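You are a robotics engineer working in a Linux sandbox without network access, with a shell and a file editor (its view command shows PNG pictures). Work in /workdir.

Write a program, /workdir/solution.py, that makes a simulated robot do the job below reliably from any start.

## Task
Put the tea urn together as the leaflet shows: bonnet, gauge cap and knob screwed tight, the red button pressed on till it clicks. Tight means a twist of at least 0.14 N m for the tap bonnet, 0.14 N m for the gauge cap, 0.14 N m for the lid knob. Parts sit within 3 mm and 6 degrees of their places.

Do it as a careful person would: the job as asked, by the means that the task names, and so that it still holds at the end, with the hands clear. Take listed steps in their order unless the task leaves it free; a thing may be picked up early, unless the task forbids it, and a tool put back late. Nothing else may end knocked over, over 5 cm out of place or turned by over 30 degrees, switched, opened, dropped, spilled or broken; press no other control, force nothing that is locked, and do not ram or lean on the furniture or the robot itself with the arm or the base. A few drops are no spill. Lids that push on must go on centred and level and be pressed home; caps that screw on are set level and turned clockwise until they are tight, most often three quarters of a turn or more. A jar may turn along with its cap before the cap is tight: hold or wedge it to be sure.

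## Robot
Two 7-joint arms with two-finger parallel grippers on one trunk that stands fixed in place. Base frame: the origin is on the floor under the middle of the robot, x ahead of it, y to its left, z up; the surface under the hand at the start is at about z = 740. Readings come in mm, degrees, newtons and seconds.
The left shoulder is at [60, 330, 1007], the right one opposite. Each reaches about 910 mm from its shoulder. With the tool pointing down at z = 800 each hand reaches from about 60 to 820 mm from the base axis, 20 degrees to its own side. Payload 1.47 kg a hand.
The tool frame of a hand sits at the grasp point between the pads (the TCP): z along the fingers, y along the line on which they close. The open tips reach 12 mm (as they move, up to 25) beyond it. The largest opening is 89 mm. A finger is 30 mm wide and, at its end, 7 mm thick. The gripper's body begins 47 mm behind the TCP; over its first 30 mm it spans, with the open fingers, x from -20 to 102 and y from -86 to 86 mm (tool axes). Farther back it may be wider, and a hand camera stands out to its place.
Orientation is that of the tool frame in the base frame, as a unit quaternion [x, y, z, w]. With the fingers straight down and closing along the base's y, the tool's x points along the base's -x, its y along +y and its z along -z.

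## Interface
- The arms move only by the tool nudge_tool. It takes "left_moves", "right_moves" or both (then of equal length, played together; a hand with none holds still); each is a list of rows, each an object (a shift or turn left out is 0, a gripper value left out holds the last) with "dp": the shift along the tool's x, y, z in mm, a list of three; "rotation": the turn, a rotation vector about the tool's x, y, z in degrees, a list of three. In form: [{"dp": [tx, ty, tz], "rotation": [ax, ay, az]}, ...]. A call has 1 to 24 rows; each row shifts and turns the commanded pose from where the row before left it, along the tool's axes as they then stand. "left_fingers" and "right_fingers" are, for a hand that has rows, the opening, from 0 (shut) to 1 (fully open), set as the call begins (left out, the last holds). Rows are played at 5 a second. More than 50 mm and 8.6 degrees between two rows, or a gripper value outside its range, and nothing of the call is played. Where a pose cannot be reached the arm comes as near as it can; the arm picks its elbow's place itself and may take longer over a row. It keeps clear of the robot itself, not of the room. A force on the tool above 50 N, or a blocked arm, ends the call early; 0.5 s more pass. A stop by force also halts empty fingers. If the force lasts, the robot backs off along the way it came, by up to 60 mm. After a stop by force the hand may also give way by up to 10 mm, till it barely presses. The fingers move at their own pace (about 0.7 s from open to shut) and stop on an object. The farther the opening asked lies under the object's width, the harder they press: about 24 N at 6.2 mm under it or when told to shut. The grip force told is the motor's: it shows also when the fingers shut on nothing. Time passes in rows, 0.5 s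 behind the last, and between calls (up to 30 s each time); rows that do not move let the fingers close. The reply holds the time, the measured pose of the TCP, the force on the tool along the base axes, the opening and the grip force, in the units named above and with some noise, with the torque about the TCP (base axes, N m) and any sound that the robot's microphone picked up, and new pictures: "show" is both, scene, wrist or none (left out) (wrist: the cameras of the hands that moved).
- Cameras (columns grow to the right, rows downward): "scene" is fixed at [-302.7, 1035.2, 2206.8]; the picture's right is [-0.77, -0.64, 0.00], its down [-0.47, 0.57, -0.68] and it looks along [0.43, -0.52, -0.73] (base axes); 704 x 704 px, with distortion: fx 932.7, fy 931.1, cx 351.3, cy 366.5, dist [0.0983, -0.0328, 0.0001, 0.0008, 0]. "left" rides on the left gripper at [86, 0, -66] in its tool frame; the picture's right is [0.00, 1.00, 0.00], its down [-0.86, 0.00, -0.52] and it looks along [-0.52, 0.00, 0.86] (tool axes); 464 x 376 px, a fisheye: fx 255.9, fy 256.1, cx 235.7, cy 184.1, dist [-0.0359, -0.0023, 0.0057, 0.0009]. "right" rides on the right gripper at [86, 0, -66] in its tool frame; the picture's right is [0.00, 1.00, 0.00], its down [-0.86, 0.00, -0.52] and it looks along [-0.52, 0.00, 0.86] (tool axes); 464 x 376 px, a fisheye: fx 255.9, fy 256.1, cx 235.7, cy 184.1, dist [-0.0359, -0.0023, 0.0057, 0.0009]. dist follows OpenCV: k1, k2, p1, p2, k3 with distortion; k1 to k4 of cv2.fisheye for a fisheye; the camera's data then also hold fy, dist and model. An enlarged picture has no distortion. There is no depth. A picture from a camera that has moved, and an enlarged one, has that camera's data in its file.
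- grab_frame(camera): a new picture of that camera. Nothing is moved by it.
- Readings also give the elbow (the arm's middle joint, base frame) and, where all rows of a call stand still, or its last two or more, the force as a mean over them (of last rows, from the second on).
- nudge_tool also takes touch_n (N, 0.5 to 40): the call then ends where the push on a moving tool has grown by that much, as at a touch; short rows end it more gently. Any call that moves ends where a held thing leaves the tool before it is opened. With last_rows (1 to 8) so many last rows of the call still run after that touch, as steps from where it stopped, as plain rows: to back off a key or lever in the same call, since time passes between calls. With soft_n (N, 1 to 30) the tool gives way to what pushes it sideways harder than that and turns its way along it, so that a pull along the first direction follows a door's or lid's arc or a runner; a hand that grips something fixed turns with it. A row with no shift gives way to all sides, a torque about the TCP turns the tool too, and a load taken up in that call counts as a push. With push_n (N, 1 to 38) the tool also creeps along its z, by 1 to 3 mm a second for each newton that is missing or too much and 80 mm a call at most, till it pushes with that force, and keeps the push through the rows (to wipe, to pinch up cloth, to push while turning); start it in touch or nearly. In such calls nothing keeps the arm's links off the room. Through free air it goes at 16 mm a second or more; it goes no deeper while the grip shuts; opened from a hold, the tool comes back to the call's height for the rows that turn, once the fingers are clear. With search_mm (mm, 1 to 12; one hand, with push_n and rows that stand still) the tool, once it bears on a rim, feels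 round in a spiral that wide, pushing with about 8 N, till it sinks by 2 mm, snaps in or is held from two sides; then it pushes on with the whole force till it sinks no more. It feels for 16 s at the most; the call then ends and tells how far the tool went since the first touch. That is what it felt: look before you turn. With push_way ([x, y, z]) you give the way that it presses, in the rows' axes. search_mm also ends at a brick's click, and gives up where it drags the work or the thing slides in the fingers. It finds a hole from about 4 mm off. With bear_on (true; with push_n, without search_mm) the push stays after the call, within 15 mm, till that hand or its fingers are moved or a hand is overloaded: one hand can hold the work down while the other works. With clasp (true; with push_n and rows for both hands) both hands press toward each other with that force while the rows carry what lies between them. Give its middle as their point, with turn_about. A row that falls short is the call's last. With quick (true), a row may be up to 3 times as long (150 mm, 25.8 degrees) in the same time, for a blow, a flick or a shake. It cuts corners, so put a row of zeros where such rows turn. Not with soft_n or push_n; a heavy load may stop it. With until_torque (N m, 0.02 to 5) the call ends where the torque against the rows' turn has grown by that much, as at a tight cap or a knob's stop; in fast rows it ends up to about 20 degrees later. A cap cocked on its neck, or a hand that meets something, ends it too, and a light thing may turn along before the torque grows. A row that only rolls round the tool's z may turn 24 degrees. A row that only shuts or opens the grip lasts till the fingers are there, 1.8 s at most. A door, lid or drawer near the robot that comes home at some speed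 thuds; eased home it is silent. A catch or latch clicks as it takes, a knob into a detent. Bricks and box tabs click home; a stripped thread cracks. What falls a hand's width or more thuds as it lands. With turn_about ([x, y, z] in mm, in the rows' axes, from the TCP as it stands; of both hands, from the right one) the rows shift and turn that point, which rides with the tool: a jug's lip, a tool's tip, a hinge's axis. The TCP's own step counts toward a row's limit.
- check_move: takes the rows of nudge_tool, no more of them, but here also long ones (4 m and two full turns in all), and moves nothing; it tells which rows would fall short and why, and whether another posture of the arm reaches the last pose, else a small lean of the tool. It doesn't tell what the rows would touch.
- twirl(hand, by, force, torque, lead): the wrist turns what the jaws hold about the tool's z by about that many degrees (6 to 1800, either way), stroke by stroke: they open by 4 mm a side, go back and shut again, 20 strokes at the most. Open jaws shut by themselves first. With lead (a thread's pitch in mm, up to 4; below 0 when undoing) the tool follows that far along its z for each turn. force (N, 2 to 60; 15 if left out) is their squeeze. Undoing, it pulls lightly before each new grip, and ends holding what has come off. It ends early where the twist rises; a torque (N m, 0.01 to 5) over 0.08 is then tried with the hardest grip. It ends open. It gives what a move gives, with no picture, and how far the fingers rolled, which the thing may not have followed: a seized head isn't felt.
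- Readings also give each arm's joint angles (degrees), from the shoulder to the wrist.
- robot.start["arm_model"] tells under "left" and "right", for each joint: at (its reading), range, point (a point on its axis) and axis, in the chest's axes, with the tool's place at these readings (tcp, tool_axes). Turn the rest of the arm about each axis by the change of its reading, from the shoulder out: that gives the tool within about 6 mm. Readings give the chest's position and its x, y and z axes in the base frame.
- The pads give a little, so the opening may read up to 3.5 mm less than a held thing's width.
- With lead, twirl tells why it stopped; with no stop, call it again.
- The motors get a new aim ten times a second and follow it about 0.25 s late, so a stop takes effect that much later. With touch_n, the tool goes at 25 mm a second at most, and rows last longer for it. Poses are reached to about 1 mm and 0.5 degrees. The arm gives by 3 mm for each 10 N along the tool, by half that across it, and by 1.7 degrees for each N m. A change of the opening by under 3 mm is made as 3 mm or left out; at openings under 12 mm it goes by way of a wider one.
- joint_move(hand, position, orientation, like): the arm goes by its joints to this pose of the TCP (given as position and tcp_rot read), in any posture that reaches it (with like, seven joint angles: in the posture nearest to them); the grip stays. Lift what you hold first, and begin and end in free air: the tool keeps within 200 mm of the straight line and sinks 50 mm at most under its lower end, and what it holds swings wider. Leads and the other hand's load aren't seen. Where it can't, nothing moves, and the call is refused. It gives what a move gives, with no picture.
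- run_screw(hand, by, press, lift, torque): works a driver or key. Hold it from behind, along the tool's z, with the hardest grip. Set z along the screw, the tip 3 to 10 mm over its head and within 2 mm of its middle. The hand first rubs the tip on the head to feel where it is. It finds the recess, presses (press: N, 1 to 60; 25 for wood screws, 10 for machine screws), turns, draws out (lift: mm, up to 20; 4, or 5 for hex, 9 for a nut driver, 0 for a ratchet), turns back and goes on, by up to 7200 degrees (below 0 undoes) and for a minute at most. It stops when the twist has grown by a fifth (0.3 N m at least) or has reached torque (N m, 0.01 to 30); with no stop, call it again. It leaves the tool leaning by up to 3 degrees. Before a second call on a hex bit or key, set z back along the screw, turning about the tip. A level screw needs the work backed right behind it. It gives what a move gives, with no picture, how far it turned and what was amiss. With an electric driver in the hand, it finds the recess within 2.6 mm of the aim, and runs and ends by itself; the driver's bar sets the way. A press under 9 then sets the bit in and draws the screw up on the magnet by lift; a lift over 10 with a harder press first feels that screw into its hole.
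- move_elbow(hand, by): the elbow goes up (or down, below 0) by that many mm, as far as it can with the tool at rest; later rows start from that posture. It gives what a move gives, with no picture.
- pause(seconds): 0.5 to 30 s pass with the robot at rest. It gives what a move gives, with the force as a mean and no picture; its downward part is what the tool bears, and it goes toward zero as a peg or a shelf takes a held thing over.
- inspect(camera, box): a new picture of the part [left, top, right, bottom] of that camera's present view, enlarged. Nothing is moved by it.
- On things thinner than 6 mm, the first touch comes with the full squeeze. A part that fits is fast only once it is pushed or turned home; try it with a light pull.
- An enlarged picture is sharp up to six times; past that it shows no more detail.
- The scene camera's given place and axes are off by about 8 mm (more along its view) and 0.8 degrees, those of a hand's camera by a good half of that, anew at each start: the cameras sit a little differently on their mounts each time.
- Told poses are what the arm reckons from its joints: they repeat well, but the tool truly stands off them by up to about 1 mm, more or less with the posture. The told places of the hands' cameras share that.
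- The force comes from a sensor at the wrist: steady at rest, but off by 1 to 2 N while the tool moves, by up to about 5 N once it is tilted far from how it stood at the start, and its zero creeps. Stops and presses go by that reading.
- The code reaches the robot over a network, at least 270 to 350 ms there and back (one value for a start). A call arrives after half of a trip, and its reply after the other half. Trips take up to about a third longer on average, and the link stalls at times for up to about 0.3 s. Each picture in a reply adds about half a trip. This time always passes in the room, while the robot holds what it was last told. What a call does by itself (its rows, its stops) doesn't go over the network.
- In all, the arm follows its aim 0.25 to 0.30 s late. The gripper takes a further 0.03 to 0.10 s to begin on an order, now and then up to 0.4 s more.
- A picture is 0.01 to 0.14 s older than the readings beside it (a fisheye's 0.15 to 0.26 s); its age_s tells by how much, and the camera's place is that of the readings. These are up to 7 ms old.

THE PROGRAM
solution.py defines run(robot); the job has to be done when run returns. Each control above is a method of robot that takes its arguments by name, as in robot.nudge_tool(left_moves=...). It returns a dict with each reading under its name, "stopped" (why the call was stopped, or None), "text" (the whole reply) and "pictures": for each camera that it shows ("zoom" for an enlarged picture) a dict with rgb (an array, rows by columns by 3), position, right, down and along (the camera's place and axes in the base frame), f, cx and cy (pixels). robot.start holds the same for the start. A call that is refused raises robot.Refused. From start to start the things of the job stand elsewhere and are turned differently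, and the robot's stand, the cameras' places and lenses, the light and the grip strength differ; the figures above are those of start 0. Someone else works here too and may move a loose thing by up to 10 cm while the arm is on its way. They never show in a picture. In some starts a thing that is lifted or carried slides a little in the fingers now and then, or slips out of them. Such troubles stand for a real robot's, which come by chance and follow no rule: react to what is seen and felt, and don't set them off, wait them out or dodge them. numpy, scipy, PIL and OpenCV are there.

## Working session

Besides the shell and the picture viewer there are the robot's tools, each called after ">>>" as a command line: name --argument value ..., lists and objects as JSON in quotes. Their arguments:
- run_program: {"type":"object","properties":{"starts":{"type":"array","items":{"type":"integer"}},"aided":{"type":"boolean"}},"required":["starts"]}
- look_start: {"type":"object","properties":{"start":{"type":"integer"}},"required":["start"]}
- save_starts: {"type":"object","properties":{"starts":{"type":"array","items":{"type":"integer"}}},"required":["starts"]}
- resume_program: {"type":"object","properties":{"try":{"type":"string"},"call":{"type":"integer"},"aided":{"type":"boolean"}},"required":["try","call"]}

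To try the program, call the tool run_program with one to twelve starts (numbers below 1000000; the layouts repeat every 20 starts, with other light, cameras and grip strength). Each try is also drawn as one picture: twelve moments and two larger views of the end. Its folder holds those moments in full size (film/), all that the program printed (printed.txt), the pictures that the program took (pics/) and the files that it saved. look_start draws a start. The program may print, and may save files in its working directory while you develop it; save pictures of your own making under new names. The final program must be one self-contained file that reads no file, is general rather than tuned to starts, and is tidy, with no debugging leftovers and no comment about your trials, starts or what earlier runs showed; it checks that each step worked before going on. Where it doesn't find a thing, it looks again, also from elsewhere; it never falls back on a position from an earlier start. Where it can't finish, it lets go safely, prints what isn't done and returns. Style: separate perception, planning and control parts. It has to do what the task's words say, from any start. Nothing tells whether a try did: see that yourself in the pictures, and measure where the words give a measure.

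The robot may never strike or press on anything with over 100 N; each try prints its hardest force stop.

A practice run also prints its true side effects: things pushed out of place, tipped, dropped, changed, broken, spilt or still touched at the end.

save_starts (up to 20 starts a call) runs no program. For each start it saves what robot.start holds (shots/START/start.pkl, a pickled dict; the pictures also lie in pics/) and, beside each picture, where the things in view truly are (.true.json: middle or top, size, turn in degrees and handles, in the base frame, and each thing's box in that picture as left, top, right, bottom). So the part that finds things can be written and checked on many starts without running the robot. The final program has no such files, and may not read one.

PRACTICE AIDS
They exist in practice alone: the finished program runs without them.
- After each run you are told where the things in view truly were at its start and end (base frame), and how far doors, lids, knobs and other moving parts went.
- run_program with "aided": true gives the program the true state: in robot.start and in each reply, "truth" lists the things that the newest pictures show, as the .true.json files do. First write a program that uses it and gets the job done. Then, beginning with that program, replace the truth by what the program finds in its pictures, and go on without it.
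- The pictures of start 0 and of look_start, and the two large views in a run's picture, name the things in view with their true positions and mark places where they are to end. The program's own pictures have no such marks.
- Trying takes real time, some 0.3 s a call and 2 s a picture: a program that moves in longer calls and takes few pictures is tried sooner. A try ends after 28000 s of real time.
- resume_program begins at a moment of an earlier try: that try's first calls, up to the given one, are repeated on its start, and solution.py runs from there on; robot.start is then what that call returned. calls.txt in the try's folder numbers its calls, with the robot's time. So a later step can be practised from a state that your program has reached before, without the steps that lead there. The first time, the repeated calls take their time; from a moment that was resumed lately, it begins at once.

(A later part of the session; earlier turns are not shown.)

```bash
cd /workdir && sed -n 296,372p src/30_planning.py; cat src/40_control.py
```

```text
            break
    return sorted(plans, key=lambda plan: plan.cost)


@dataclass
class Hold:
    """A grasp on a part that has fallen, and the part's pose as it is let go over the origin."""
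    cost: float
    width: float
    in_part: np.ndarray
    end: np.ndarray


def headroom(tool, corners):
    """How much lower the hand could be before it comes too near the table."""
    return (apply(tool, corners)[:, 2] - TABLE - np.where(corners[:, 2] > -5, 0.6, 12.0)).min()


def side_hold(part, pose, spin, pitch, tilt):
    """A hold at the waist for taking a part at this pose and setting it down with this tilt.

    The less room the table leaves the fingers, the nearer to a corner of the pads the part is held.
    """
    tip, hand = tip_reach(part.girth), hand_shape(part.girth + 1)
    held = shift(z=part.waist) @ attitude(spin, pitch)
    end = turn(y=math.copysign(tilt, pitch)) @ turn(z=-spin) @ shift(z=-part.height / 2)
    end = shift(z=TABLE - apply(end, part.skin)[:, 2].min()) @ end
    corners = hand.skin(200)
    first, last = (headroom(where @ held, corners) for where in (pose, end))
    holds = []
    for aside, depth in itertools.product(range(-12, 13, 2), (3, 5, 8, 12)):
        offset = np.array([-aside, 0, depth - tip])
        clear, fall = first + (pose @ held)[2, :3] @ offset, max(0.0, -last - (end @ held)[2, :3] @ offset)
        if clear > 0 and fall < (min(18, part.tipping / 2) if tilt < 60 else 18):
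            cost = 0.6 * fall + max(3 - clear, 0) + 12 / depth + 12 / (PAD_HALF_WIDTH - abs(aside))
            holds.append(Hold(cost, part.girth, held @ shift(*offset), shift(z=fall) @ end))
    hold = min(holds, key=lambda hold: hold.cost, default=None)
    if hold is None or hand.distance(apply(inverse(hold.in_part), part.skin)).min() <= 0:
        return None
    leans = np.array([180 - tilt_of(where @ held) for where in (pose, end)])
    return replace(hold, cost=hold.cost + np.sum((leans / 30) ** 2) + (6 * tilt / part.tipping if tilt < 60 else 0))


def side_holds(part, pose, tilts):
    """All such holds in which the pads close along a level line, the cheapest first."""
    pitches = range(25, 50, 10) if part.stands and tilts[0] == 0 else range(-175, 180, 10)
    ways = itertools.product(range(90, 450, 180 if part.oblong else 45), pitches, tilts)
    ways = [(spin, pitch, tilt) for spin, pitch, tilt in ways
            if abs((pose @ attitude(spin))[2, 1]) < 0.25 and (pose @ attitude(spin, pitch))[2, 2] < -0.3]
    return sorted(filter(None, (side_hold(part, pose, *way) for way in ways)), key=lambda hold: hold.cost)


def pinches(part, pose):
    """Holds that take a part just as it lies, anywhere along it and from any side, the cheapest first."""
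    skin, middle, holds = apply(pose, part.shape.skin(4)), apply(pose, (0, 0, part.height / 2)), []
    passed = np.vstack([skin - rise * UP for rise in (0, 6, 12, 24)])
    end = shift(*-middle[:2], TABLE - skin[:, 2].min()) @ pose
    stations = spaced(6, part.height - 6, 20) if part.height > 30 and not is_upright(pose) else [part.height / 2]
    for station, yaw, pitch in itertools.product(stations, range(0, 360, 15), (0, 20, -20, 35, -35, 50, -50)):
        point = apply(pose, (0, 0, station))
        tips = shift(*point[:2], max(skin[:, 2].min() + 2.5, point[2] - 8)) @ turn(z=yaw_of(pose) + yaw) @ tips_over(pitch)
        x, y, z = apply(inverse(tips), passed).T
        between = y[(abs(x) < PAD_HALF_WIDTH + 3) & (z < 2) & (z > -45)]
        if len(between) and np.ptp(between) < FULL_OPENING - 6:
            width = float(np.ptp(between))
            tool, hand = tips @ shift(0, between.min() + width / 2, -tip_reach(width / 2)), hand_shape(width + 2)
            if headroom(tool, hand.skin(200)) > 0 and hand.distance(apply(inverse(tool), apply(pose, part.skin))).min() > 0:
                askew = min(yaw % 90, -yaw % 90) * (part.oblong or 45 < tilt_of(pose) < 135)
                cost = norm(point - middle) / 15 + (pitch / 25) ** 2 + width / 8 + askew / 5
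                holds.append(Hold(cost, width, inverse(pose) @ tool, end))
    return sorted(holds, key=lambda hold: hold.cost)


def leaning_cost(arm, room, part, tool, opening):
    """The cost of a pose in which the hand may lean low over the table; infinite if it can't be taken."""
    skin = hand_shape(min(opening, FULL_OPENING)).skin(12)
    cost = pose_cost(arm, room, [shift(z=rise) @ tool for rise in np.linspace(0, SIDE_RISE, 3)], skin, part, 1.5)


# ======================================================================================
# Control: one hand with its camera
# ======================================================================================

GIVE = np.array([0.15, 0.15, 0.33])   # mm by which an arm that points down gives for each newton


class Trouble(Exception):
    """A step did not work out; the text says what was seen or felt."""


class Impasse(Exception):
    """There is no safe way to go on."""


class Hand:
    """Moves one arm and keeps its latest readings."""

    def __init__(self, robot, side):
        self.robot, self.side, self.arm = robot, side, Arm(robot.start, side)
        self.sounds = []
        self.read(robot.start)
        self.aim = self.pose
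        self.mount = np.eye(4)
        picture = robot.start["pictures"][side]
        self.lens = View(picture, picture["position"], self.mount)
        self.camera = inverse(self.pose) @ self.lens.told

    def read(self, reply):
        def reading(name):
            return np.array(reply[f"{self.side}_{name}"], float)

        self.pose = shift(*reading("position"))
        self.pose[:3, :3] = Rotation.from_quat(reading("tcp_rot")).as_matrix()
        self.force, self.moment, self.joints = reading("contact_force"), reading("moment"), reading("joint angles")
        self.gap, self.squeeze = float(reading("finger_gap")), float(reading("finger_force"))
        self.stopped = reply["stopped"]
        self.sounds += [line for line in reply["text"].splitlines() if line.startswith("heard")]

    @property
    def falls_short(self):
        return mismatch(self.aim, self.pose) > 1.8 + 0.4 * norm(self.force)

    def call(self, control, **arguments):
        try:
            return getattr(self.robot, control)(**arguments)
        except self.robot.Refused as refusal:
            raise Trouble(f"the robot refused {control}: {refusal}") from refusal

    def rows_through(self, poses):
        """Rows for these poses, and the way they command. The robot rounds each row, so the next one makes up for that."""
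        rows, path = [], [self.aim]
        for pose in poses:
            step = inverse(path[-1]) @ pose
            rows.append({"dp": place_of(step).round(1).tolist(), "rotation": rotation_of(step).round(2).tolist()})
            path.append(path[-1] @ nudge(rows[-1]["dp"] + rows[-1]["rotation"]))
        return rows, path

    def play(self, poses, opening=None, **options):
        """Goes through the poses, a row each. Tells whether something stopped it."""
        if opening is not None:
            options[f"{self.side}_fingers"] = float(np.clip(opening / FULL_OPENING, 0, 1))
        while poses:
            poses = line(self.aim, poses[0], 46, 8.5) + poses[1:]
            (rows, path), poses = self.rows_through(poses[:24]), poses[24:]
            self.read(self.call("nudge_tool", **{f"{self.side}_moves": rows}, **options))
            self.aim = path[-1]
            if self.stopped:
                between = [blend(*pair, share) for pair in zip(path, path[1:]) for share in np.linspace(0, 1, 11)]
                self.aim = min(between, key=lambda pose: mismatch(pose, self.pose))
            elif self.falls_short:
                self.rest()
            if self.falls_short:
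                self.aim = self.pose
            if self.stopped and "left the tool" in self.stopped:
                raise Trouble("it slipped out of the fingers")
            if self.stopped:
                return True
        return False

    def glide(self, poses, **options):
        """Goes through poses at which nothing should be in the way."""
        if self.play(poses, **options):
            raise Trouble(f"the {self.side} hand was stopped: {self.stopped}")

    def move(self, target, step=45.0):
        """Goes straight through free air."""
        for _ in range(3):
            self.glide(line(self.aim, target, step))
            if mismatch(target, self.aim) < 0.2:
                return
        raise Trouble(f"the {self.side} hand can't reach its pose")

    def feel(self, target, force=3.0, step=1.0):
        """Creeps towards a pose. Tells whether it touched something on the way."""
        return self.play(line(self.aim, target, step), touch_n=force)

    def probe(self, poses, force=3.5):
        """Follows the poses until something is in the way. A touch counts once it is felt twice at the same place."""
        touch = None
        while poses and self.play(poses, touch_n=force):
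            if touch is not None and mismatch(touch, self.pose) < 0.8:
                return True
            touch, left = self.pose, mismatch(self.aim, poses[-1])
            poses = [pose for pose in poses if mismatch(pose, poses[-1]) < left - 0.3]
            poses[:1] = line(self.aim, poses[0], 1.0) if poses else []
        return False

    def sink_to(self, target, slow):
        """Comes down to a pose, slowly for the last stretch, unless something is in the way."""
        near = shift(z=slow) @ target
        self.probe(line(self.aim, near, 4) + line(near, target, 1.0), 4.0)

    def feel_for_hole(self, width, force=8.0):
        """Bears down and feels round in a spiral until the held thing sinks."""
        down = (self.aim[:3, :3].T @ -UP).tolist()
        reply = self.call("nudge_tool", **{f"{self.side}_moves": [{"dp": [0, 0, 0]}] * 2}, push_n=force, search_mm=width, push_way=down)
        self.read(reply)
        self.aim = shift(*-self.force * GIVE) @ self.pose
        log('   searched', place_of(self.pose), self.force, reply['text'][-300:].replace('\n', ' / '))
        self.play([shift(z=0.3) @ self.pose])

    def swing(self, target, joints):
        """Goes by the joints. Where the robot finds no such way, the tool follows the same arc row by row."""
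        try:
            self.read(self.robot.joint_move(hand=self.side, position=place_of(target).tolist(), like=joints.tolist(),
                                            orientation=Rotation.from_matrix(target[:3, :3]).as_quat().tolist()))
        except self.robot.Refused:
            log('   refused', self.joints, joints, place_of(target), yaw_of(target))
            arc = [self.aim, *self.arm.arc(self.joints, joints)[1:-1], target]
            self.glide(retrace(arc, 45))
            return self.move(target)
        self.aim = self.pose if self.stopped else target
        if self.stopped:
            raise Trouble(f"the {self.side} arm was stopped: {self.stopped}")

    def set_fingers(self, opening):
        self.play([self.aim], opening)

    def twist(self, axis):
        """The torque that works against a clockwise turn about the upright through this point."""
        return float((self.moment + np.cross((place_of(self.pose) - axis) / 1000, self.force))[2])

    def rest(self, seconds=0.5):
        self.read(self.call("pause", seconds=seconds))

    def frame(self):
        return self.view(self.call("grab_frame", camera=self.side), self.side)

    def close_up(self, points, margin=8):
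        """An enlarged picture around these points."""
        pixels = self.lens.pixels(apply(inverse(self.pose @ self.camera @ self.mount), points))
        size = np.array(self.lens.rgb.shape[1::-1])
        low, high = np.clip(pixels.min(axis=0), 0, size), np.clip(pixels.max(axis=0), 0, size)
        half = np.clip((high - low).max() / 2 + margin, 58, size.min() / 2 - 1)
        middle = np.clip((low + high) / 2, half, size - half)
        box = [float(value) for value in (*(middle - half), *(middle + half))]
        return self.view(self.call("inspect", camera=self.side, box=box), "zoom")

    def view(self, reply, name):
        if f"{self.side}_position" in reply:
            self.read(reply)
        place = place_of(self.pose @ self.camera)
        return View(reply["pictures"][name], place, self.mount, [(gripper_shape(self.gap), self.pose)])

    def rise_to(self, height):
        if height > self.aim[2, 3] + 1:
            self.move(shift(z=height - self.aim[2, 3]) @ self.aim, 15)

    def reach(self, target):
        """Goes straight through free air, or by the joints where the arm's posture doesn't allow that."""
        try:
            self.move(target)
        except Trouble:
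            joints = self.arm.solve(target, 1.0)
            if self.stopped or joints is None:
                raise
            self.swing(target, joints)

    def follow(self, route, opening=None):
        if route is None:
            raise Trouble(f"the {self.side} hand has no free way")
        up, across, down = route
        for pose in up:
            self.reach(pose)
        for pose, joints in across:
            self.swing(pose, joints)
        if opening is not None and abs(self.gap - opening) > 3:
            self.set_fingers(opening)
        for pose in down:
            self.reach(pose)

    def travel(self, room, goal, opening=None):
        """Goes up, across at a safe height and down again to the goal."""
        self.follow(plan_route(self.arm, room, self.aim, self.body(), goal, self.body(opening)), opening)

    def carry(self, room, goal, load):
        """Takes a part, given by points all over it, to a goal."""
        body = np.vstack([self.body(), load])
        route = plan_carry(self.arm, room, self.aim, goal, body, load.mean(axis=0))
        log('   carrying', route and ['%.0f/%.0f' % (apply(pose, body)[:, 2].min() - TABLE, norm((apply(pose, load.mean(axis=0)) - place_of(room.urn))[:2])) for pose, _ in route[1]])
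        log('   nearest', route and route[1] and round(min(norm((apply(pose, load.mean(axis=0)) - place_of(room.urn))[:2]) for a, b in zip([self.arm.solve((route[0] or [self.aim])[-1], 0.0)] + [j for _, j in route[1]], route[1]) for pose in self.arm.arc(a, b[1], 20))))
        self.follow(route)

    def body(self, opening=None):
        """Points all over the hand, in the tool frame."""
        return hand_shape(self.gap if opening is None else opening).skin(20)
```

```bash
cd /workdir && cat src/50_job.py
```

```text
# ======================================================================================
# The job
# ======================================================================================

# Where a hand looks the table over from: how far ahead, how far to its own side, how high, and its yaw.
OVERVIEW = [(325, 205, 330, 0), (440, 120, 330, 90), (620, 120, 330, 90), (685, 300, 330, 180), (620, 520, 330, 270), (415, 520, 330, 270)]
STATIONS = {"left": np.array(OVERVIEW), "right": np.array([*OVERVIEW, (520, 0, 390, 0), (400, 0, 390, 0)])}
DETOURS = [(0, 0, 0, 0), (-35, -35, 0, 20), (-20, 45, 0, 35)]
# Where it looks at the urn from to learn how its camera sits: how far ahead of the urn, and its yaw.
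AROUND_URN = [(-90, 0), (-20, 0), (0, 90), (0, 180)]
SURE, LIKELY = 0.75, 0.62   # shares of a part's edges that show in a close look
MOVES, FAILURES = 16, 7   # how often one part may be gone for, and how often that may go wrong
LOOKS = 3   # how often a held part is lined up before it is put back


class Job:
    """Finds the urn and its parts, and fits one part after the other."""

    def __init__(self, robot):
        self.hands = {side: Hand(robot, side) for side in ("right", "left")}
        self.arms = {side: hand.arm for side, hand in self.hands.items()}
        self.hand = self.hands["right"]
        bases = [(ARM_BASE, shift(*arm.shoulder[:2], TABLE)) for arm in self.arms.values()]
        self.room = Room([(PLATFORM, shift(z=TABLE)), *bases])
        self.calibrated = set()
        self.backdrop = None
        self.misses = []     # parts, each with a pose at which a close look didn't show it
        self.grip = None
        self.origin = None   # where the held part was taken from

    # Looking around

    def park(self, hand):
        hand.travel(self.room, shift(290, 520 * hand.arm.sign, 1110) @ attitude(90 * hand.arm.sign))

    def call_on(self, side):
        """The hand of this side, with the other one out of its way."""
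        for hand in self.hands.values():
            if hand.side != side:
                self.park(hand)
        self.hand = self.hands[side]
        return self.hand

    def look_from(self, stations):
        """Views from these places and yaws, or from as near to them as the arm gets."""
        hand, views = self.hand, []
        for place, yaw in stations:
            pose = within_reach(hand.arm, shift(*place) @ attitude(yaw * hand.arm.sign))
            if pose is not None:
                hand.travel(self.room, pose, opening=FULL_OPENING)
                hand.rest()
                views.append(hand.frame())
        return views

    def find_urn(self, overview):
        """Finds the urn and, from it, how the camera of the working hand sits."""
        room = self.room
        urn = find_rim(overview, (250, -350), (850, 350), 4.0) if room.urn is None else room.urn
        views = self.look_from((apply(urn, (ahead, ahead / 3, 345)), yaw) for ahead, yaw in AROUND_URN)
        mount, urn, support = calibrate(views, urn)
        log('cal', place_of(mount), rotation_of(mount), place_of(urn), yaw_of(urn), support)
        if support < 0.62:
            raise Trouble("the urn's edges don't show clearly")
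        self.hand.mount, room.urn = mount, urn if room.urn is None else blend(room.urn, urn, 0.5)
        self.calibrated.add(self.hand.side)

    def survey(self, detour):
        """Looks the table over with both hands and notes where the parts stand whose place isn't known."""
        room, views = self.room, []
        for side in sorted(self.hands, key=lambda side: side != self.hand.side):
            hand = self.call_on(side)
            overview = self.look_from(((x, y * hand.arm.sign, TABLE + z), yaw) for x, y, z, yaw in STATIONS[side] + detour)
            if side not in self.calibrated:
                self.find_urn(overview)
            for view in overview:
                view.pose = view.told @ hand.mount
                view.blockers += room.blockers()
            views += overview
        chart = Chart(views, (100, -760), (940, 720), 1.5)
        wanted = [part for part in PARTS if part not in room.fitted and part not in room.loose]
        if GAUGE_TUBE in wanted:
            room.holder = None
        found = find_parts(chart, wanted, room.things(), self.misses)
        room.loose.update(found)
        if GAUGE_TUBE in found:
            room.holder = found[GAUGE_TUBE] @ shift(z=-GAUGE_TUBE.stands)
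        clutter, room.brink = chart.unknown(room.things())
        room.clutter = clutter.shared_with(room.clutter)
        if self.backdrop is None:
            self.backdrop = chart.backdrop(room.things())
        return chart

    def examine(self, part, place):
        """Looks at a place on the table from several sides. Tells how the part may lie there, and how surely it does."""
        room, size, views, place = self.room, part.shape.size, [], self.room.ground_at(place)
        side, looks = plan_looks(self.arms, room, place, 85 + 0.8 * size)
        for tool in looks:
            self.call_on(side).travel(room, tool, opening=FULL_OPENING)
            self.hand.rest()
            views.append(self.hand.close_up(place + circle(0.7 * size + 25, 0)[:, :3]))
            views[-1].blockers += room.around(place)
        pose, support = find_lying(views, part, place) if views else (None, 0.0)
        if support < SURE:
            self.misses.append((part, shift(*place)))
            if views and clearance(room.things(), apply(pose, part.skin), 1.0) < -2.5:
                return pose, 0.0
        return pose, support

    def look_for(self, part, places, lost_at):
        """Notes the part at the first of these places where it surely lies, or else at the likeliest. Tells whether it did."""
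        best = LIKELY
        for place in places:
            pose, support = self.examine(part, place)
            support -= np.clip((norm((place - lost_at)[:2]) - 250) / 2000, 0, 0.2)
            if support > best:
                best, likeliest = support, pose
            if best > SURE:
                break
        if best > LIKELY:
            self.room.loose[part] = likeliest
        return best > LIKELY

    def search(self, part):
        """Finds a part that isn't where it was. What was taken for another part may turn out to be this one."""
        room, lost_at = self.room, place_of(self.hand.pose)
        for detour in DETOURS:
            chart = self.survey(detour)
            guesses = [place_of(room.loose.pop(part)) - part.stands * UP] if part in room.loose else []
            changed, covered = ([place for place in places if room.is_open(place)]
                                for places in chart.newcomers(self.backdrop, room.things(), room.blockers(), lost_at))
            log('search', part.name, guesses, changed, covered)
            if self.look_for(part, apart([*changed[:1], *guesses, *covered[:1], *changed[1:4]], 25), lost_at):
                return
            if detour is not DETOURS[-1]:
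                room.loose.clear()
        raise Impasse(f"the {part.name} is not to be seen on the table")

    def locate(self, part):
        """The part's pose by a close look, or None if it isn't where it was last seen."""
        expected, view = self.room.loose[part], self.hand.frame()
        view.blockers += self.room.around(place_of(expected), part)
        seen, support = refine([view], part.shape, expected, (3, 3, 0, 0, 0, 4 * part.oblong))
        confirmed = any(missed is part and norm(place_of(pose) - place_of(expected)) < 10 for missed, pose in self.misses)
        if support > (0.22 if confirmed else 0.35):
            return seen
        self.misses.append((part, expected))
        return None

    # Taking and setting down

    def approach(self, part, choice):
        """Brings a hand over the part. Gives the plan for it, with its grasp set right by a close look if it stands."""
        room = self.room
        for _ in range(3):
            plans = plan_part(self.arms, room, part)
            if not plans:
                del room.loose[part]
                raise Trouble(f"no hand can take the {part.name} where it is")
            plan, expected = plans[choice % len(plans)], room.loose[part]
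            log('plan', part.name, plan.side, 'pitch %.0f -> %.0f' % (180 - tilt_of(plan.grasp), 180 - tilt_of(plan.release)), 'yaw %.0f -> %.0f' % (wrap(yaw_of(plan.grasp) + 180), wrap(yaw_of(plan.release) + 180)), 'risk %.0f cost %.0f' % (plan.risk, plan.cost), 'tilt %.0f' % tilt_of(expected), 'final' if plan.final else ('to', place_of(plan.release @ inverse(plan.in_part)), round(tilt_of(plan.release @ inverse(plan.in_part)))))
            self.call_on(plan.side).travel(room, shift(z=start_height(part, expected)) @ plan.grasp, opening=plan.opening)
            seen = self.locate(part) if is_upright(expected) else expected
            if seen is None:
                del room.loose[part]
                raise Trouble(f"the {part.name} is not where it was seen")
            room.loose[part] = seen
            if mismatch(expected, seen) < 7:
                break
        return replace(plan, grasp=seen @ inverse(expected) @ plan.grasp)

    def pick(self, part, plan):
        hand, pose = self.hand, self.room.loose[part]
        if is_upright(pose):
            above = shift(z=part.height - part.floor + 10) @ plan.grasp
            hand.probe(line(hand.aim, above, 5) + line(above, plan.grasp, 4), 4.0)
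        else:
            del self.room.loose[part]
            hand.sink_to(plan.grasp, 4)
        if mismatch(hand.pose, plan.grasp) > 2.5:
            raise Trouble(f"the fingers didn't get down beside the {part.name}")
        hand.set_fingers(0)
        log('   gap', hand.gap, hand.squeeze, hand.force)
        held = inverse(hand.pose) @ plan.grasp @ inverse(plan.in_part)
        held[1, 3] = inverse(plan.in_part)[1, 3]
        self.grip = Grip(hand, part, held, plan.width if plan.final or plan.play == PLAY else hand.gap + 1)
        self.grip.make_sure()
        self.origin = self.grip.pose
        self.room.loose.pop(part, None)
        hand.rise_to(hand.aim[2, 3] + start_height(part, pose))

    def set_down(self, pose):
        """Lets the held part go at this pose, on the table or in its holder, and notes how it comes to rest."""
        grip, hand, part, room = self.grip, self.hand, self.grip.part, self.room
        stays_upright = is_upright(self.origin) and is_upright(pose)
        in_holder = stays_upright and room.holder is not None and norm((pose - room.holder)[:2, 3]) < 15
        above = shift(z=(look_height(part) if stays_upright else SIDE_RISE) + 40 * in_holder) @ grip.tool_for(pose)
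        hand.carry(room, above, grip.load)
        grip.make_sure()
        if in_holder:
            self.look_at_grip([])
            grip.pass_gate(yaw_of(pose), np.array([*pose[:2, 3], TABLE + HOLDER_TOP]), part.stands, part.stands - 6)
        else:
            hand.sink_to(shift(z=-3) @ grip.tool_for(pose), 11)
        rests = shift(*grip.pose[:2, 3], TABLE + part.stands * in_holder) @ turn(z=yaw_of(pose))
        middle = np.array([*apply(grip.pose, (0, 0, part.height / 2))[:2], TABLE])
        log('   set down', place_of(grip.pose), hand.stopped, hand.force)
        grip.let_go(3.5)
        grip.let_go(PLAY if stays_upright else SIDE_PLAY)
        self.grip = None
        hand.rise_to(above[2, 3])
        if stays_upright:
            room.loose[part] = rests
        else:
            self.look_for(part, [middle], middle)

    # Fitting

    def look_at_grip(self, around):
        """Looks at the held part and at these points. Notes how it sits in the fingers, and gives the view."""
        grip, hand, part = self.grip, self.hand, self.grip.part
        view = hand.close_up(np.vstack([apply(grip.pose, part.skin), *around]))
        grip.make_sure()
        pose = find_in_hand(view, part, grip.pose, hand.pose)
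        if pose is None:
            raise Trouble(f"the {part.name} doesn't sit in the fingers as it was taken")
        pads = apply(inverse(grip.held), (0, 0, 15))
        askew = shift(*-apply(inverse(hand.pose) @ pose, pads)[1] * hand.pose[:3, 1])   # the pads centre it, so the camera is off
        view.pose, pose = askew @ view.pose, askew @ pose
        hand.mount = blend(hand.mount, inverse(view.told) @ view.pose, 0.5)
        slid, grip.held = mismatch(grip.pose @ shift(*pads), pose @ shift(*pads)), inverse(hand.pose) @ pose
        log('   askew', place_of(askew), 'slid %.1f' % slid)
        if slid > 9:
            raise Trouble(f"the {part.name} has slid in the fingers")
        return view

    def line_up(self):
        """Looks at the held part and at its gates. Gives the points where the two will meet."""
        part, room = self.grip.part, self.room
        view = self.look_at_grip([apply(room.urn @ shift(*gate.place), gate.shape.outline(500 * UP)[:, :3]) for gate in part.gates])
        view.blockers += [(part.shape, self.grip.pose), (URN, room.urn)]
        view.blockers += [(other.shape, room.site(other)) for other in room.fitted if other.site != part.gates[0].place]
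        points = []
        for gate in part.gates:
            expected = room.urn @ shift(*gate.place)
            seen, support = refine([view], gate.shape, expected, (2, 2, 0, 0, 0, 0))
            off = (support > 0.4) * place_of(seen - expected)
            points.append(apply(room.urn, (*part.site[:2], gate.level)) + off)
            if not any(gate.place):   # a feature of the urn itself, which may have slid a little
                room.urn = shift(*off / 2) @ room.urn
        return points

    def bring_down(self, hover, facing):
        """Lowers the held part from where it hovers. If it finds no way down, it goes up for a new look."""
        grip, hand, part = self.grip, self.hand, self.grip.part
        for looks_left in reversed(range(LOOKS)):
            hand.move(hover, 20)
            points = self.line_up()
            if part is DRIP_PAN:
                points[0] -= 8 * self.room.urn[:3, 0]
            hand.move(grip.tool_for(foot_pose(facing, points[0], part.over)), 15)
            hand.sounds.clear()
            try:
                return grip.hinge_in(facing, points[0]) if part is DRIP_GRID else grip.lower(facing, points)
            except Trouble as trouble:
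                if not (looks_left and grip.holds):
                    raise
                print(f"{part.name}: {trouble}")
                log('TROUBLE', part.name, trouble)
                hand.rise_to(hand.aim[2, 3] + part.over - grip.foot)

    def seat(self, hover, facing):
        """Brings the held part onto its seat and makes it fast there."""
        grip, part = self.grip, self.grip.part
        self.bring_down(hover, facing)
        if grip.foot > part.rest + 3:
            grip.press(8)
        if abs(grip.foot - part.rest) > 3.5:
            raise Trouble(f"the {part.name} rests {grip.foot - part.rest:.0f} mm above its seat")
        if part.oblong:
            grip.slide_to(self.room.site(part))
        elif part.snaps:
            grip.snap_on()
        elif part.thread:
            Screwing(grip, self.room).run()

    def fit(self, plan):
        """Takes the held part to its site, makes it fast and looks whether it stays there."""
        grip, hand, part = self.grip, self.hand, self.grip.part
        hover, mishap = hover_pose(part, plan.release), None
        hand.carry(self.room, shift(*part.entry) @ hover, grip.load)
        try:
            self.seat(hover, yaw_of(plan.release @ inverse(plan.in_part)))
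        except Trouble as trouble:
            mishap = trouble
        stuck = mishap is not None and grip.holds and grip.is_fast()
        if mishap is None or stuck or not grip.holds:
            grip.let_go()
            self.grip = None
        hand.rise_to(hand.aim[2, 3] + part.over - grip.foot)
        if part.oblong:
            hand.move(shift(*part.entry) @ hover, 20)
        if stuck and part.fastens:
            raise Impasse(str(mishap))
        if self.grip is not None:
            raise mishap
        self.check(part, mishap)

    def look_at_site(self, part):
        """The pose of the part at its site, or None if it shows there neither from where the hand is nor from higher up."""
        hand, site = self.hand, self.room.site(part)
        for rise in 0, 25:
            hand.rise_to(hand.aim[2, 3] + rise)
            view = hand.close_up(apply(site, part.skin))
            view.blockers += self.room.fixed()
            seen, support = refine([view], part.shape, site, (1.5, 1.5, 3, 0, 0, 2 * part.oblong))
            log('CHECK', part.name, place_of(inverse(site) @ seen), '%.2f' % support)
            if support > 0.3:
                return seen
        return None

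    def check(self, part, mishap):
        """Counts the part as fitted if it shows in its place. One that has to be made fast can't have fallen into it."""
        seen = self.look_at_site(part)
        if seen is None:
            raise mishap or Trouble(f"the {part.name} doesn't show at its site")
        off = place_of(seen - self.room.site(part))
        if norm(off) > 5.5 or (mishap and part.fastens):
            if part.fastens and not mishap:
                raise Impasse(f"the {part.name} is fast {norm(off):.0f} mm from its place")
            self.room.loose[part] = seen
            raise mishap or Trouble(f"the {part.name} lies {norm(off):.0f} mm from its place")
        self.room.fitted.append(part)

    def recover(self):
        """Puts back what the hand still holds, or else opens it."""
        hand, grip = self.hand, self.grip
        if grip is not None and grip.holds:
            for pose in [self.origin, *free_spots(self.room, grip.part)[:3]]:
                try:
                    return self.set_down(pose)
                except Trouble as trouble:
                    print(f"{grip.part.name}: {trouble}")
                    if not grip.holds:
                        break
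        if hand.squeeze > 8:
            hand.set_fingers(hand.gap + 10)
        self.grip = None

    def work_on(self, part):
        failures = 0
        for _ in range(MOVES):
            try:
                if part not in self.room.loose:
                    self.search(part)
                plan = self.approach(part, failures // 2)
                self.pick(part, plan)
                if plan.final:
                    return self.fit(plan)
                self.set_down(plan.release @ inverse(plan.in_part))
            except Trouble as trouble:
                print(f"{part.name}: {trouble}")
                log('TROUBLE', part.name, trouble)
                self.recover()
                failures += 1
                if failures == FAILURES:
                    break
        raise Impasse(f"the {part.name} could not be fitted")

    def take_stock(self):
        """Finds the urn and the parts, from other places again if the first look doesn't do."""
        for hand in self.hands.values():
            hand.rise_to(TABLE + 390)
        for detour in DETOURS:
            try:
                return self.survey(detour)
            except Trouble as trouble:
                print(f"Looking around: {trouble}")
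        raise Impasse("the urn is not to be seen")

    def assemble(self):
        self.take_stock()
        for part in PARTS:
            self.work_on(part)

    def finish(self):
        for hand in self.hands.values():
            self.park(hand)


def run(robot):
    job = Job(robot)
    for stage in job.assemble, job.finish:
        try:
            stage()
        except (Trouble, Impasse) as reason:
            print(f"Stopped: {reason}.")
    left = [part.name for part in PARTS if part not in job.room.fitted]
    print(f"Not done: {', '.join(left)}." if left else "The urn is put together.")
```

```bash
cd /workdir && cat src/45_grip.py; cat exp/f1.py; cat exp/d4.py; cat tools/dev.sh
```

```text
class Grip:
    """A hand that holds a part, and what it can do with it."""

    def __init__(self, hand, part, held, width):
        self.hand, self.part, self.held, self.width = hand, part, held, width
        self.on_thread = False

    @property
    def pose(self):
        return self.hand.pose @ self.held

    @property
    def foot(self):
        return self.pose[2, 3] - TABLE

    @property
    def load(self):
        return apply(self.held, self.part.skin)

    @property
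    def holds(self):
        return max(self.width - 4, 3.2) < self.hand.gap < self.width + 2.5 and self.hand.squeeze > 8

    def make_sure(self):
        if not self.holds:
            raise Trouble(f"the fingers don't hold the {self.part.name}: they stand at {self.hand.gap} mm")

    def tool_for(self, pose):
        return pose @ inverse(self.held)

    def let_go(self, play=8.0):
        self.hand.set_fingers(self.width + play)

    def pass_gate(self, facing, point, rest, end, fulcrum=None):
        """Lowers the part past a point, towards the height of the end. Where it meets an edge, it tries beside it."""
        hand, level, touches = self.hand, point[2] - TABLE, []
        through = level - min(4.0, (level - rest) / 2)
        for count, peck in enumerate(SIDE_PECKS if self.part.oblong else PECKS):
            aim = point + apply(turn(z=facing), (*peck, 0))
            path = [self.tool_for(foot_pose(facing, aim, height, fulcrum)) for height in descent(level + 3, end, (level, rest))]
            hand.probe(line(hand.aim, path[0], 4) + path[1:])
            log('   gate', level, peck, bool(hand.stopped), place_of(self.pose) - (0, 0, TABLE), hand.force)
            self.make_sure()
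            touches.append(self.foot)
            if self.part.thread and self.foot > through and count % 5 == 0:
                hand.feel_for_hole(3 + count // 5)
                aim[:2] = self.pose[:2, 3]
                if self.foot < max(touches) - 1.6:
                    hand.probe(line(hand.aim, shift(z=end - self.foot) @ hand.aim, 1.0))
                log('   sunk', place_of(self.pose) - (0, 0, TABLE), hand.force)
            if self.foot < through or self.foot < min(max(touches) - 1.6, rest + 2):
                return aim
            hand.move(shift(z=max(level + 3 - self.foot, 2)) @ hand.aim)
        raise Trouble(f"the {self.part.name} meets something {min(touches):.0f} mm above the table")

    def lower(self, facing, points):
        """Lowers the part through all its gates, which lie at these points, until it rests."""
        part, last = self.part, None
        ends = [gate.level + 3 for gate in part.gates[1:]] + [part.rest - (0 if part.drop else 6)]
        for point, end in zip(points, ends):
            last = self.pass_gate(facing, point, part.rest, end, last if last is not None and last[2] - point[2] > 60 else None)

    def hinge_in(self, facing, point):
        """Lowers the near end into a tray, draws it against the tray's near wall and then lets the far end down."""
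        hand, ahead, depth = self.hand, turn(z=facing)[:3, 0], point[2] - TABLE - 6
        tipped = Grip(hand, self.part, self.held @ about((self.part.skin[:, 0].min(), 0, 0), turn(y=7)), self.width)
        inside = tipped.pass_gate(facing, point + 3.5 * ahead, self.part.rest, depth)
        drawn = foot_pose(facing, inside - 6.5 * ahead, depth)
        hand.probe(line(hand.aim, tipped.tool_for(drawn), 1.5))
        hand.probe(line(hand.aim, self.tool_for(drawn), 1.5, 1.0))
        hand.probe(line(hand.aim, shift(z=self.part.rest - 6 - self.foot) @ hand.aim, 1.0))
        log('   hinged', place_of(self.pose) - (0, 0, TABLE), hand.force)

    def slide_to(self, site):
        """Slides the part ahead until it meets its stop, which has to be at its site."""
        ahead = site[:3, 0]
        way, lifted = (place_of(site) - place_of(self.pose)) @ ahead + 8, shift(z=1) @ self.hand.aim
        met = self.hand.probe([lifted, *line(lifted, shift(*way * ahead) @ lifted, 1.0)])
        log('   slid', met, place_of(inverse(site) @ self.pose), self.hand.force)
        if not met or (place_of(site) - place_of(self.pose)) @ ahead > 2.5:
            raise Trouble(f"the {self.part.name} doesn't meet its stop where it should")
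        self.hand.move(shift(*-ahead) @ self.hand.aim)

    def press(self, force):
        self.hand.feel(shift(z=-3 - force / 3) @ self.hand.aim, force, 0.5)
        log('   pressed', force, self.foot, self.hand.force, self.hand.sounds)
        self.hand.play([self.hand.pose])

    def is_fast(self):
        """Tries the part with a light pull, unless it has followed its thread: what it is screwed to might come along."""
        if self.on_thread:
            return True
        start = self.hand.aim
        fast = self.hand.feel(shift(z=5) @ start, 4.0)
        log('   pull', fast, self.foot, self.hand.force)
        self.hand.feel(start, 4.0)
        return fast

    def snap_on(self):
        """Presses the part down, harder each time, until it is heard to click."""
        for force in 16, 22, 30:
            if any("snap" in sound or "click" in sound for sound in self.hand.sounds):
                return
            self.press(force)
        if not self.is_fast():
            raise Trouble(f"the {self.part.name} doesn't click on")


class Screwing:
    """Turns a part that is held on its seat clockwise, stroke by stroke, until it is tight."""

    TIGHT = 0.21    # N m, with a margin over what is asked
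    BEARING = 4.0   # N with which the hand bears on the part while that turns freely

    def __init__(self, grip, room):
        self.grip, self.hand, self.part = grip, grip.hand, grip.part
        self.axis, self.base = place_of(grip.pose), grip.hand.aim
        self.first, self.last = plan_stroke(self.hand.arm, room, self.part, self.base, self.axis)
        self.angle = self.sunk = self.turned = 0.0
        self.free_run = 360 * (self.part.thread - 1.3) / self.part.lead
        log('   window', self.first, self.last)

    def tool(self, angle, depth):
        return shift(z=-depth) @ about(self.axis, turn(z=angle)) @ self.base

    def go(self, angles, depth, **options):
        """Turns through these angles, following the thread down from this depth."""
        poses = [self.tool(angle, depth + self.part.lead * (self.start - angle) / 360) for angle in angles]
        stopped = self.hand.play(poses, **options)
        reached = min(spaced(self.angle, angles[-1], 0.5), key=lambda angle: mismatch(self.tool(angle, depth), self.hand.aim))
        reached = reached if stopped else angles[-1]
        self.turned += self.angle - reached
        self.angle = reached
        return stopped

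    def wring(self):
        """Turns on in small steps under the part's full push. Tells whether the twist came to be tight."""
        hand, depth = self.hand, GIVE[2] * self.part.push
        for step in range(12):
            self.go([self.angle - 1.5, self.angle - 3], self.sunk + depth)
            twist, push = hand.twist(self.axis) - self.idle_twist, hand.force[2] - self.idle_push
            log('   step', self.angle, 'tw %.3f' % twist, hand.force, 'z %.1f' % self.grip.foot)
            if twist > self.TIGHT or (step > 2 and twist < 0.1) or self.angle < self.last - 8:
                return twist > self.TIGHT
            depth += np.clip(0.5 * GIVE[2] * (self.part.push - push), -1, 0.4)
        return False

    def stroke(self):
        """Turns as far as the hand can. Tells whether the part is tight."""
        hand, height = self.hand, self.hand.pose[2, 3]
        self.start, self.idle_twist, self.idle_push = self.angle, hand.twist(self.axis), hand.force[2]
        for _ in range(4):
            spare = max(0.0, self.free_run - self.turned)
            brisk = max(self.angle - spare, self.last) if tilt_of(self.base) > 175 else self.angle
            push = self.BEARING if spare > self.angle - self.last else self.part.push
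            stopped = self.go([*spaced(self.angle, brisk, 18)[:-1], *spaced(brisk, self.last, 8.4)], self.sunk + GIVE[2] * push,
                              until_torque=0.13, quick=bool(brisk < self.angle))
            log('   stroke', stopped, self.angle, self.turned, 'z %.1f' % (hand.pose[2, 3] - height), 'tw %.3f %.3f' % (self.idle_twist, hand.twist(self.axis)), hand.force)
            if (stopped or hand.twist(self.axis) - self.idle_twist > 0.1) and self.wring():
                hand.play([hand.pose])
                return True
            if self.angle < self.last + 5:
                break
        self.sunk = min(self.sunk + height - hand.pose[2, 3], self.part.thread)
        self.grip.on_thread = self.sunk > 1
        return False

    def regrip(self):
        """Lets go, turns back and takes hold again."""
        hand = self.hand
        hand.play([self.tool(self.angle, self.sunk)], self.part.width + 9)
        hand.glide([self.tool(angle, self.sunk) for angle in spaced(self.angle, self.first, 24)], quick=True)
        self.angle = self.first
        hand.set_fingers(0)
        log('   regrip', hand.gap, 'sunk %.2f' % self.sunk, hand.force)
        self.grip.make_sure()

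    def run(self):
        while not self.stroke():
            if self.turned > self.free_run + 1200:
                raise Trouble(f"the {self.part.name} doesn't get tight")
            self.regrip()

def run(robot):
    if 'STATE' in globals(): job = restore(robot)
    else: TR[0] = Tracer(robot); job = Job(TR[0]); job.take_stock()
    try:
        for part in PARTS:
            if part not in job.room.fitted: job.work_on(part)
    except Exception as e:
        log(traceback.format_exc()); print('STOP', repr(e)[:100])
    try: job.finish()
    except Exception: log(traceback.format_exc())
    snapshot(job, 'end'); print('fitted', len(job.room.fitted))

DEADLINE[0] = 2000; LIMIT = 1450; del DETOURS[1:]
PENDING = [None]; NOTES = []
_follow, _carry = Hand.follow, Hand.carry
def carry(hand, room, goal, load):
    if PENDING[0] is None: return _carry(hand, room, goal, load)
    share, part = PENDING[0]; PENDING[0] = None
    up, across, down = plan_carry(hand.arm, room, hand.aim, goal, np.vstack([hand.body(), load]), load.mean(axis=0))
    steps, at = [], hand.aim
    for pose in up: steps += [(p, None) for p in line(at, pose, 20)]; at = pose
    joints = hand.arm.solve(at, 0.0); marks = [len(steps)]
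    for pose, q in across:
        steps += [(p, None) for p in hand.arm.arc(joints, q, 2 + int(norm((pose - at)[:3, 3]) / 20))[1:]]; at, joints = pose, q; marks.append(len(steps))
    k = int(share * len(steps))
    if k and k <= marks[0]: hand.move(steps[k - 1][0])
    elif k:
        n = sum(m < k for m in marks[1:]); p = steps[k - 1][0]
        hand.follow((up, across[:n] + [(p, hand.arm.solve(p, 0.0))], []))
    c = apply(hand.pose, load.mean(axis=0)); low = apply(hand.pose, load)[:, 2].min() - TABLE
    on = steps[min(k + 1, len(steps) - 1)][0]; on = shift(*(place_of(on) - place_of(hand.aim))) @ hand.aim
    try: hand.play(line(hand.aim, on, 12), hand.gap + 9)
    except Trouble: pass
    hand.rest(1.5); hand.frame()
    if 'MOCK_DROP' in globals() and len(part.tilts) > 1: MOCK_DROP(part)
    t = TR[0].truth.get(part.name); r = norm((c - place_of(room.urn))[:2])
    log('DROPPED', part.name, 'h %.0f r %.0f' % (low, r), c, t and (t['centre'], 'tilt', t['tilt'], 'age', TR[0].n - t['n'])); NOTES.append('h%.0f r%.0f' % (low, r))
    hand.set_fingers(0)
    raise Trouble('it slipped out of the fingers')
Hand.carry = carry
Screwing.run = lambda s: None
_check = Job.check
def check(job, part, mishap):
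    if part.thread and not mishap: job.room.fitted.append(part)
    else: _check(job, part, mishap)
Job.check = check
_print = print
def print(*a, **k): _print(*a, **k) if k else NOTES.append('(%s)' % str(a[0]).split(': ', 1)[-1][:28]) if 'slipped' not in a[0] else None
def run(robot):
    TR[0] = Tracer(robot); job = Job(TR[0]); room = job.room
    rng = np.random.default_rng(int(abs(np.array(robot.start['left_position'])).sum() * 10 + abs(np.array(robot.start['right_position'])).sum() * 1000) + SEED)
    job.take_stock(); out = []
    chains = [PARTS[:2], PARTS[2:6], PARTS[6:8], PARTS[8:]]
    for i in rng.choice(4, 4, False, WEIGHTS):
        for part in chains[i]:
            if TR[0].clock > LIMIT: break
            NOTES.clear(); t0 = TR[0].clock
            PENDING[0] = (0.0 if rng.random() < EARLY else rng.random(), part) if rng.random() < CHANCE else None
            try: job.work_on(part)
            except Exception as e:
                log(traceback.format_exc()); NOTES.append('FAIL ' + str(e)[:40])
                try: job.recover()
                except Exception: pass
            t = TR[0].truth.get(part.name)
            if NOTES: log('RESULT', part.name, *NOTES, '%.0fs' % (TR[0].clock - t0), t and (t['centre'], t['tilt'], TR[0].n - t['n'])); out.append(' '.join([part.name.split()[-1], *NOTES]))
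            if part not in room.fitted: break
    try: job.finish()
    except Exception: pass
    snapshot(job, 'end'); _print('; '.join(out))
SEED, WEIGHTS, EARLY, CHANCE = 0, [0.15, 0.3, 0.2, 0.35], 0.12, 0.8
#!/bin/bash
# dev.sh main.py [state.b64]
cd /workdir; cat src/[0-9]*.py exp/dev.py > solution.py
[ -n "$2" ] && echo "STATE='$(cat $2)'" >> solution.py
cat $1 >> solution.py; python3 -m py_compile solution.py; date
```

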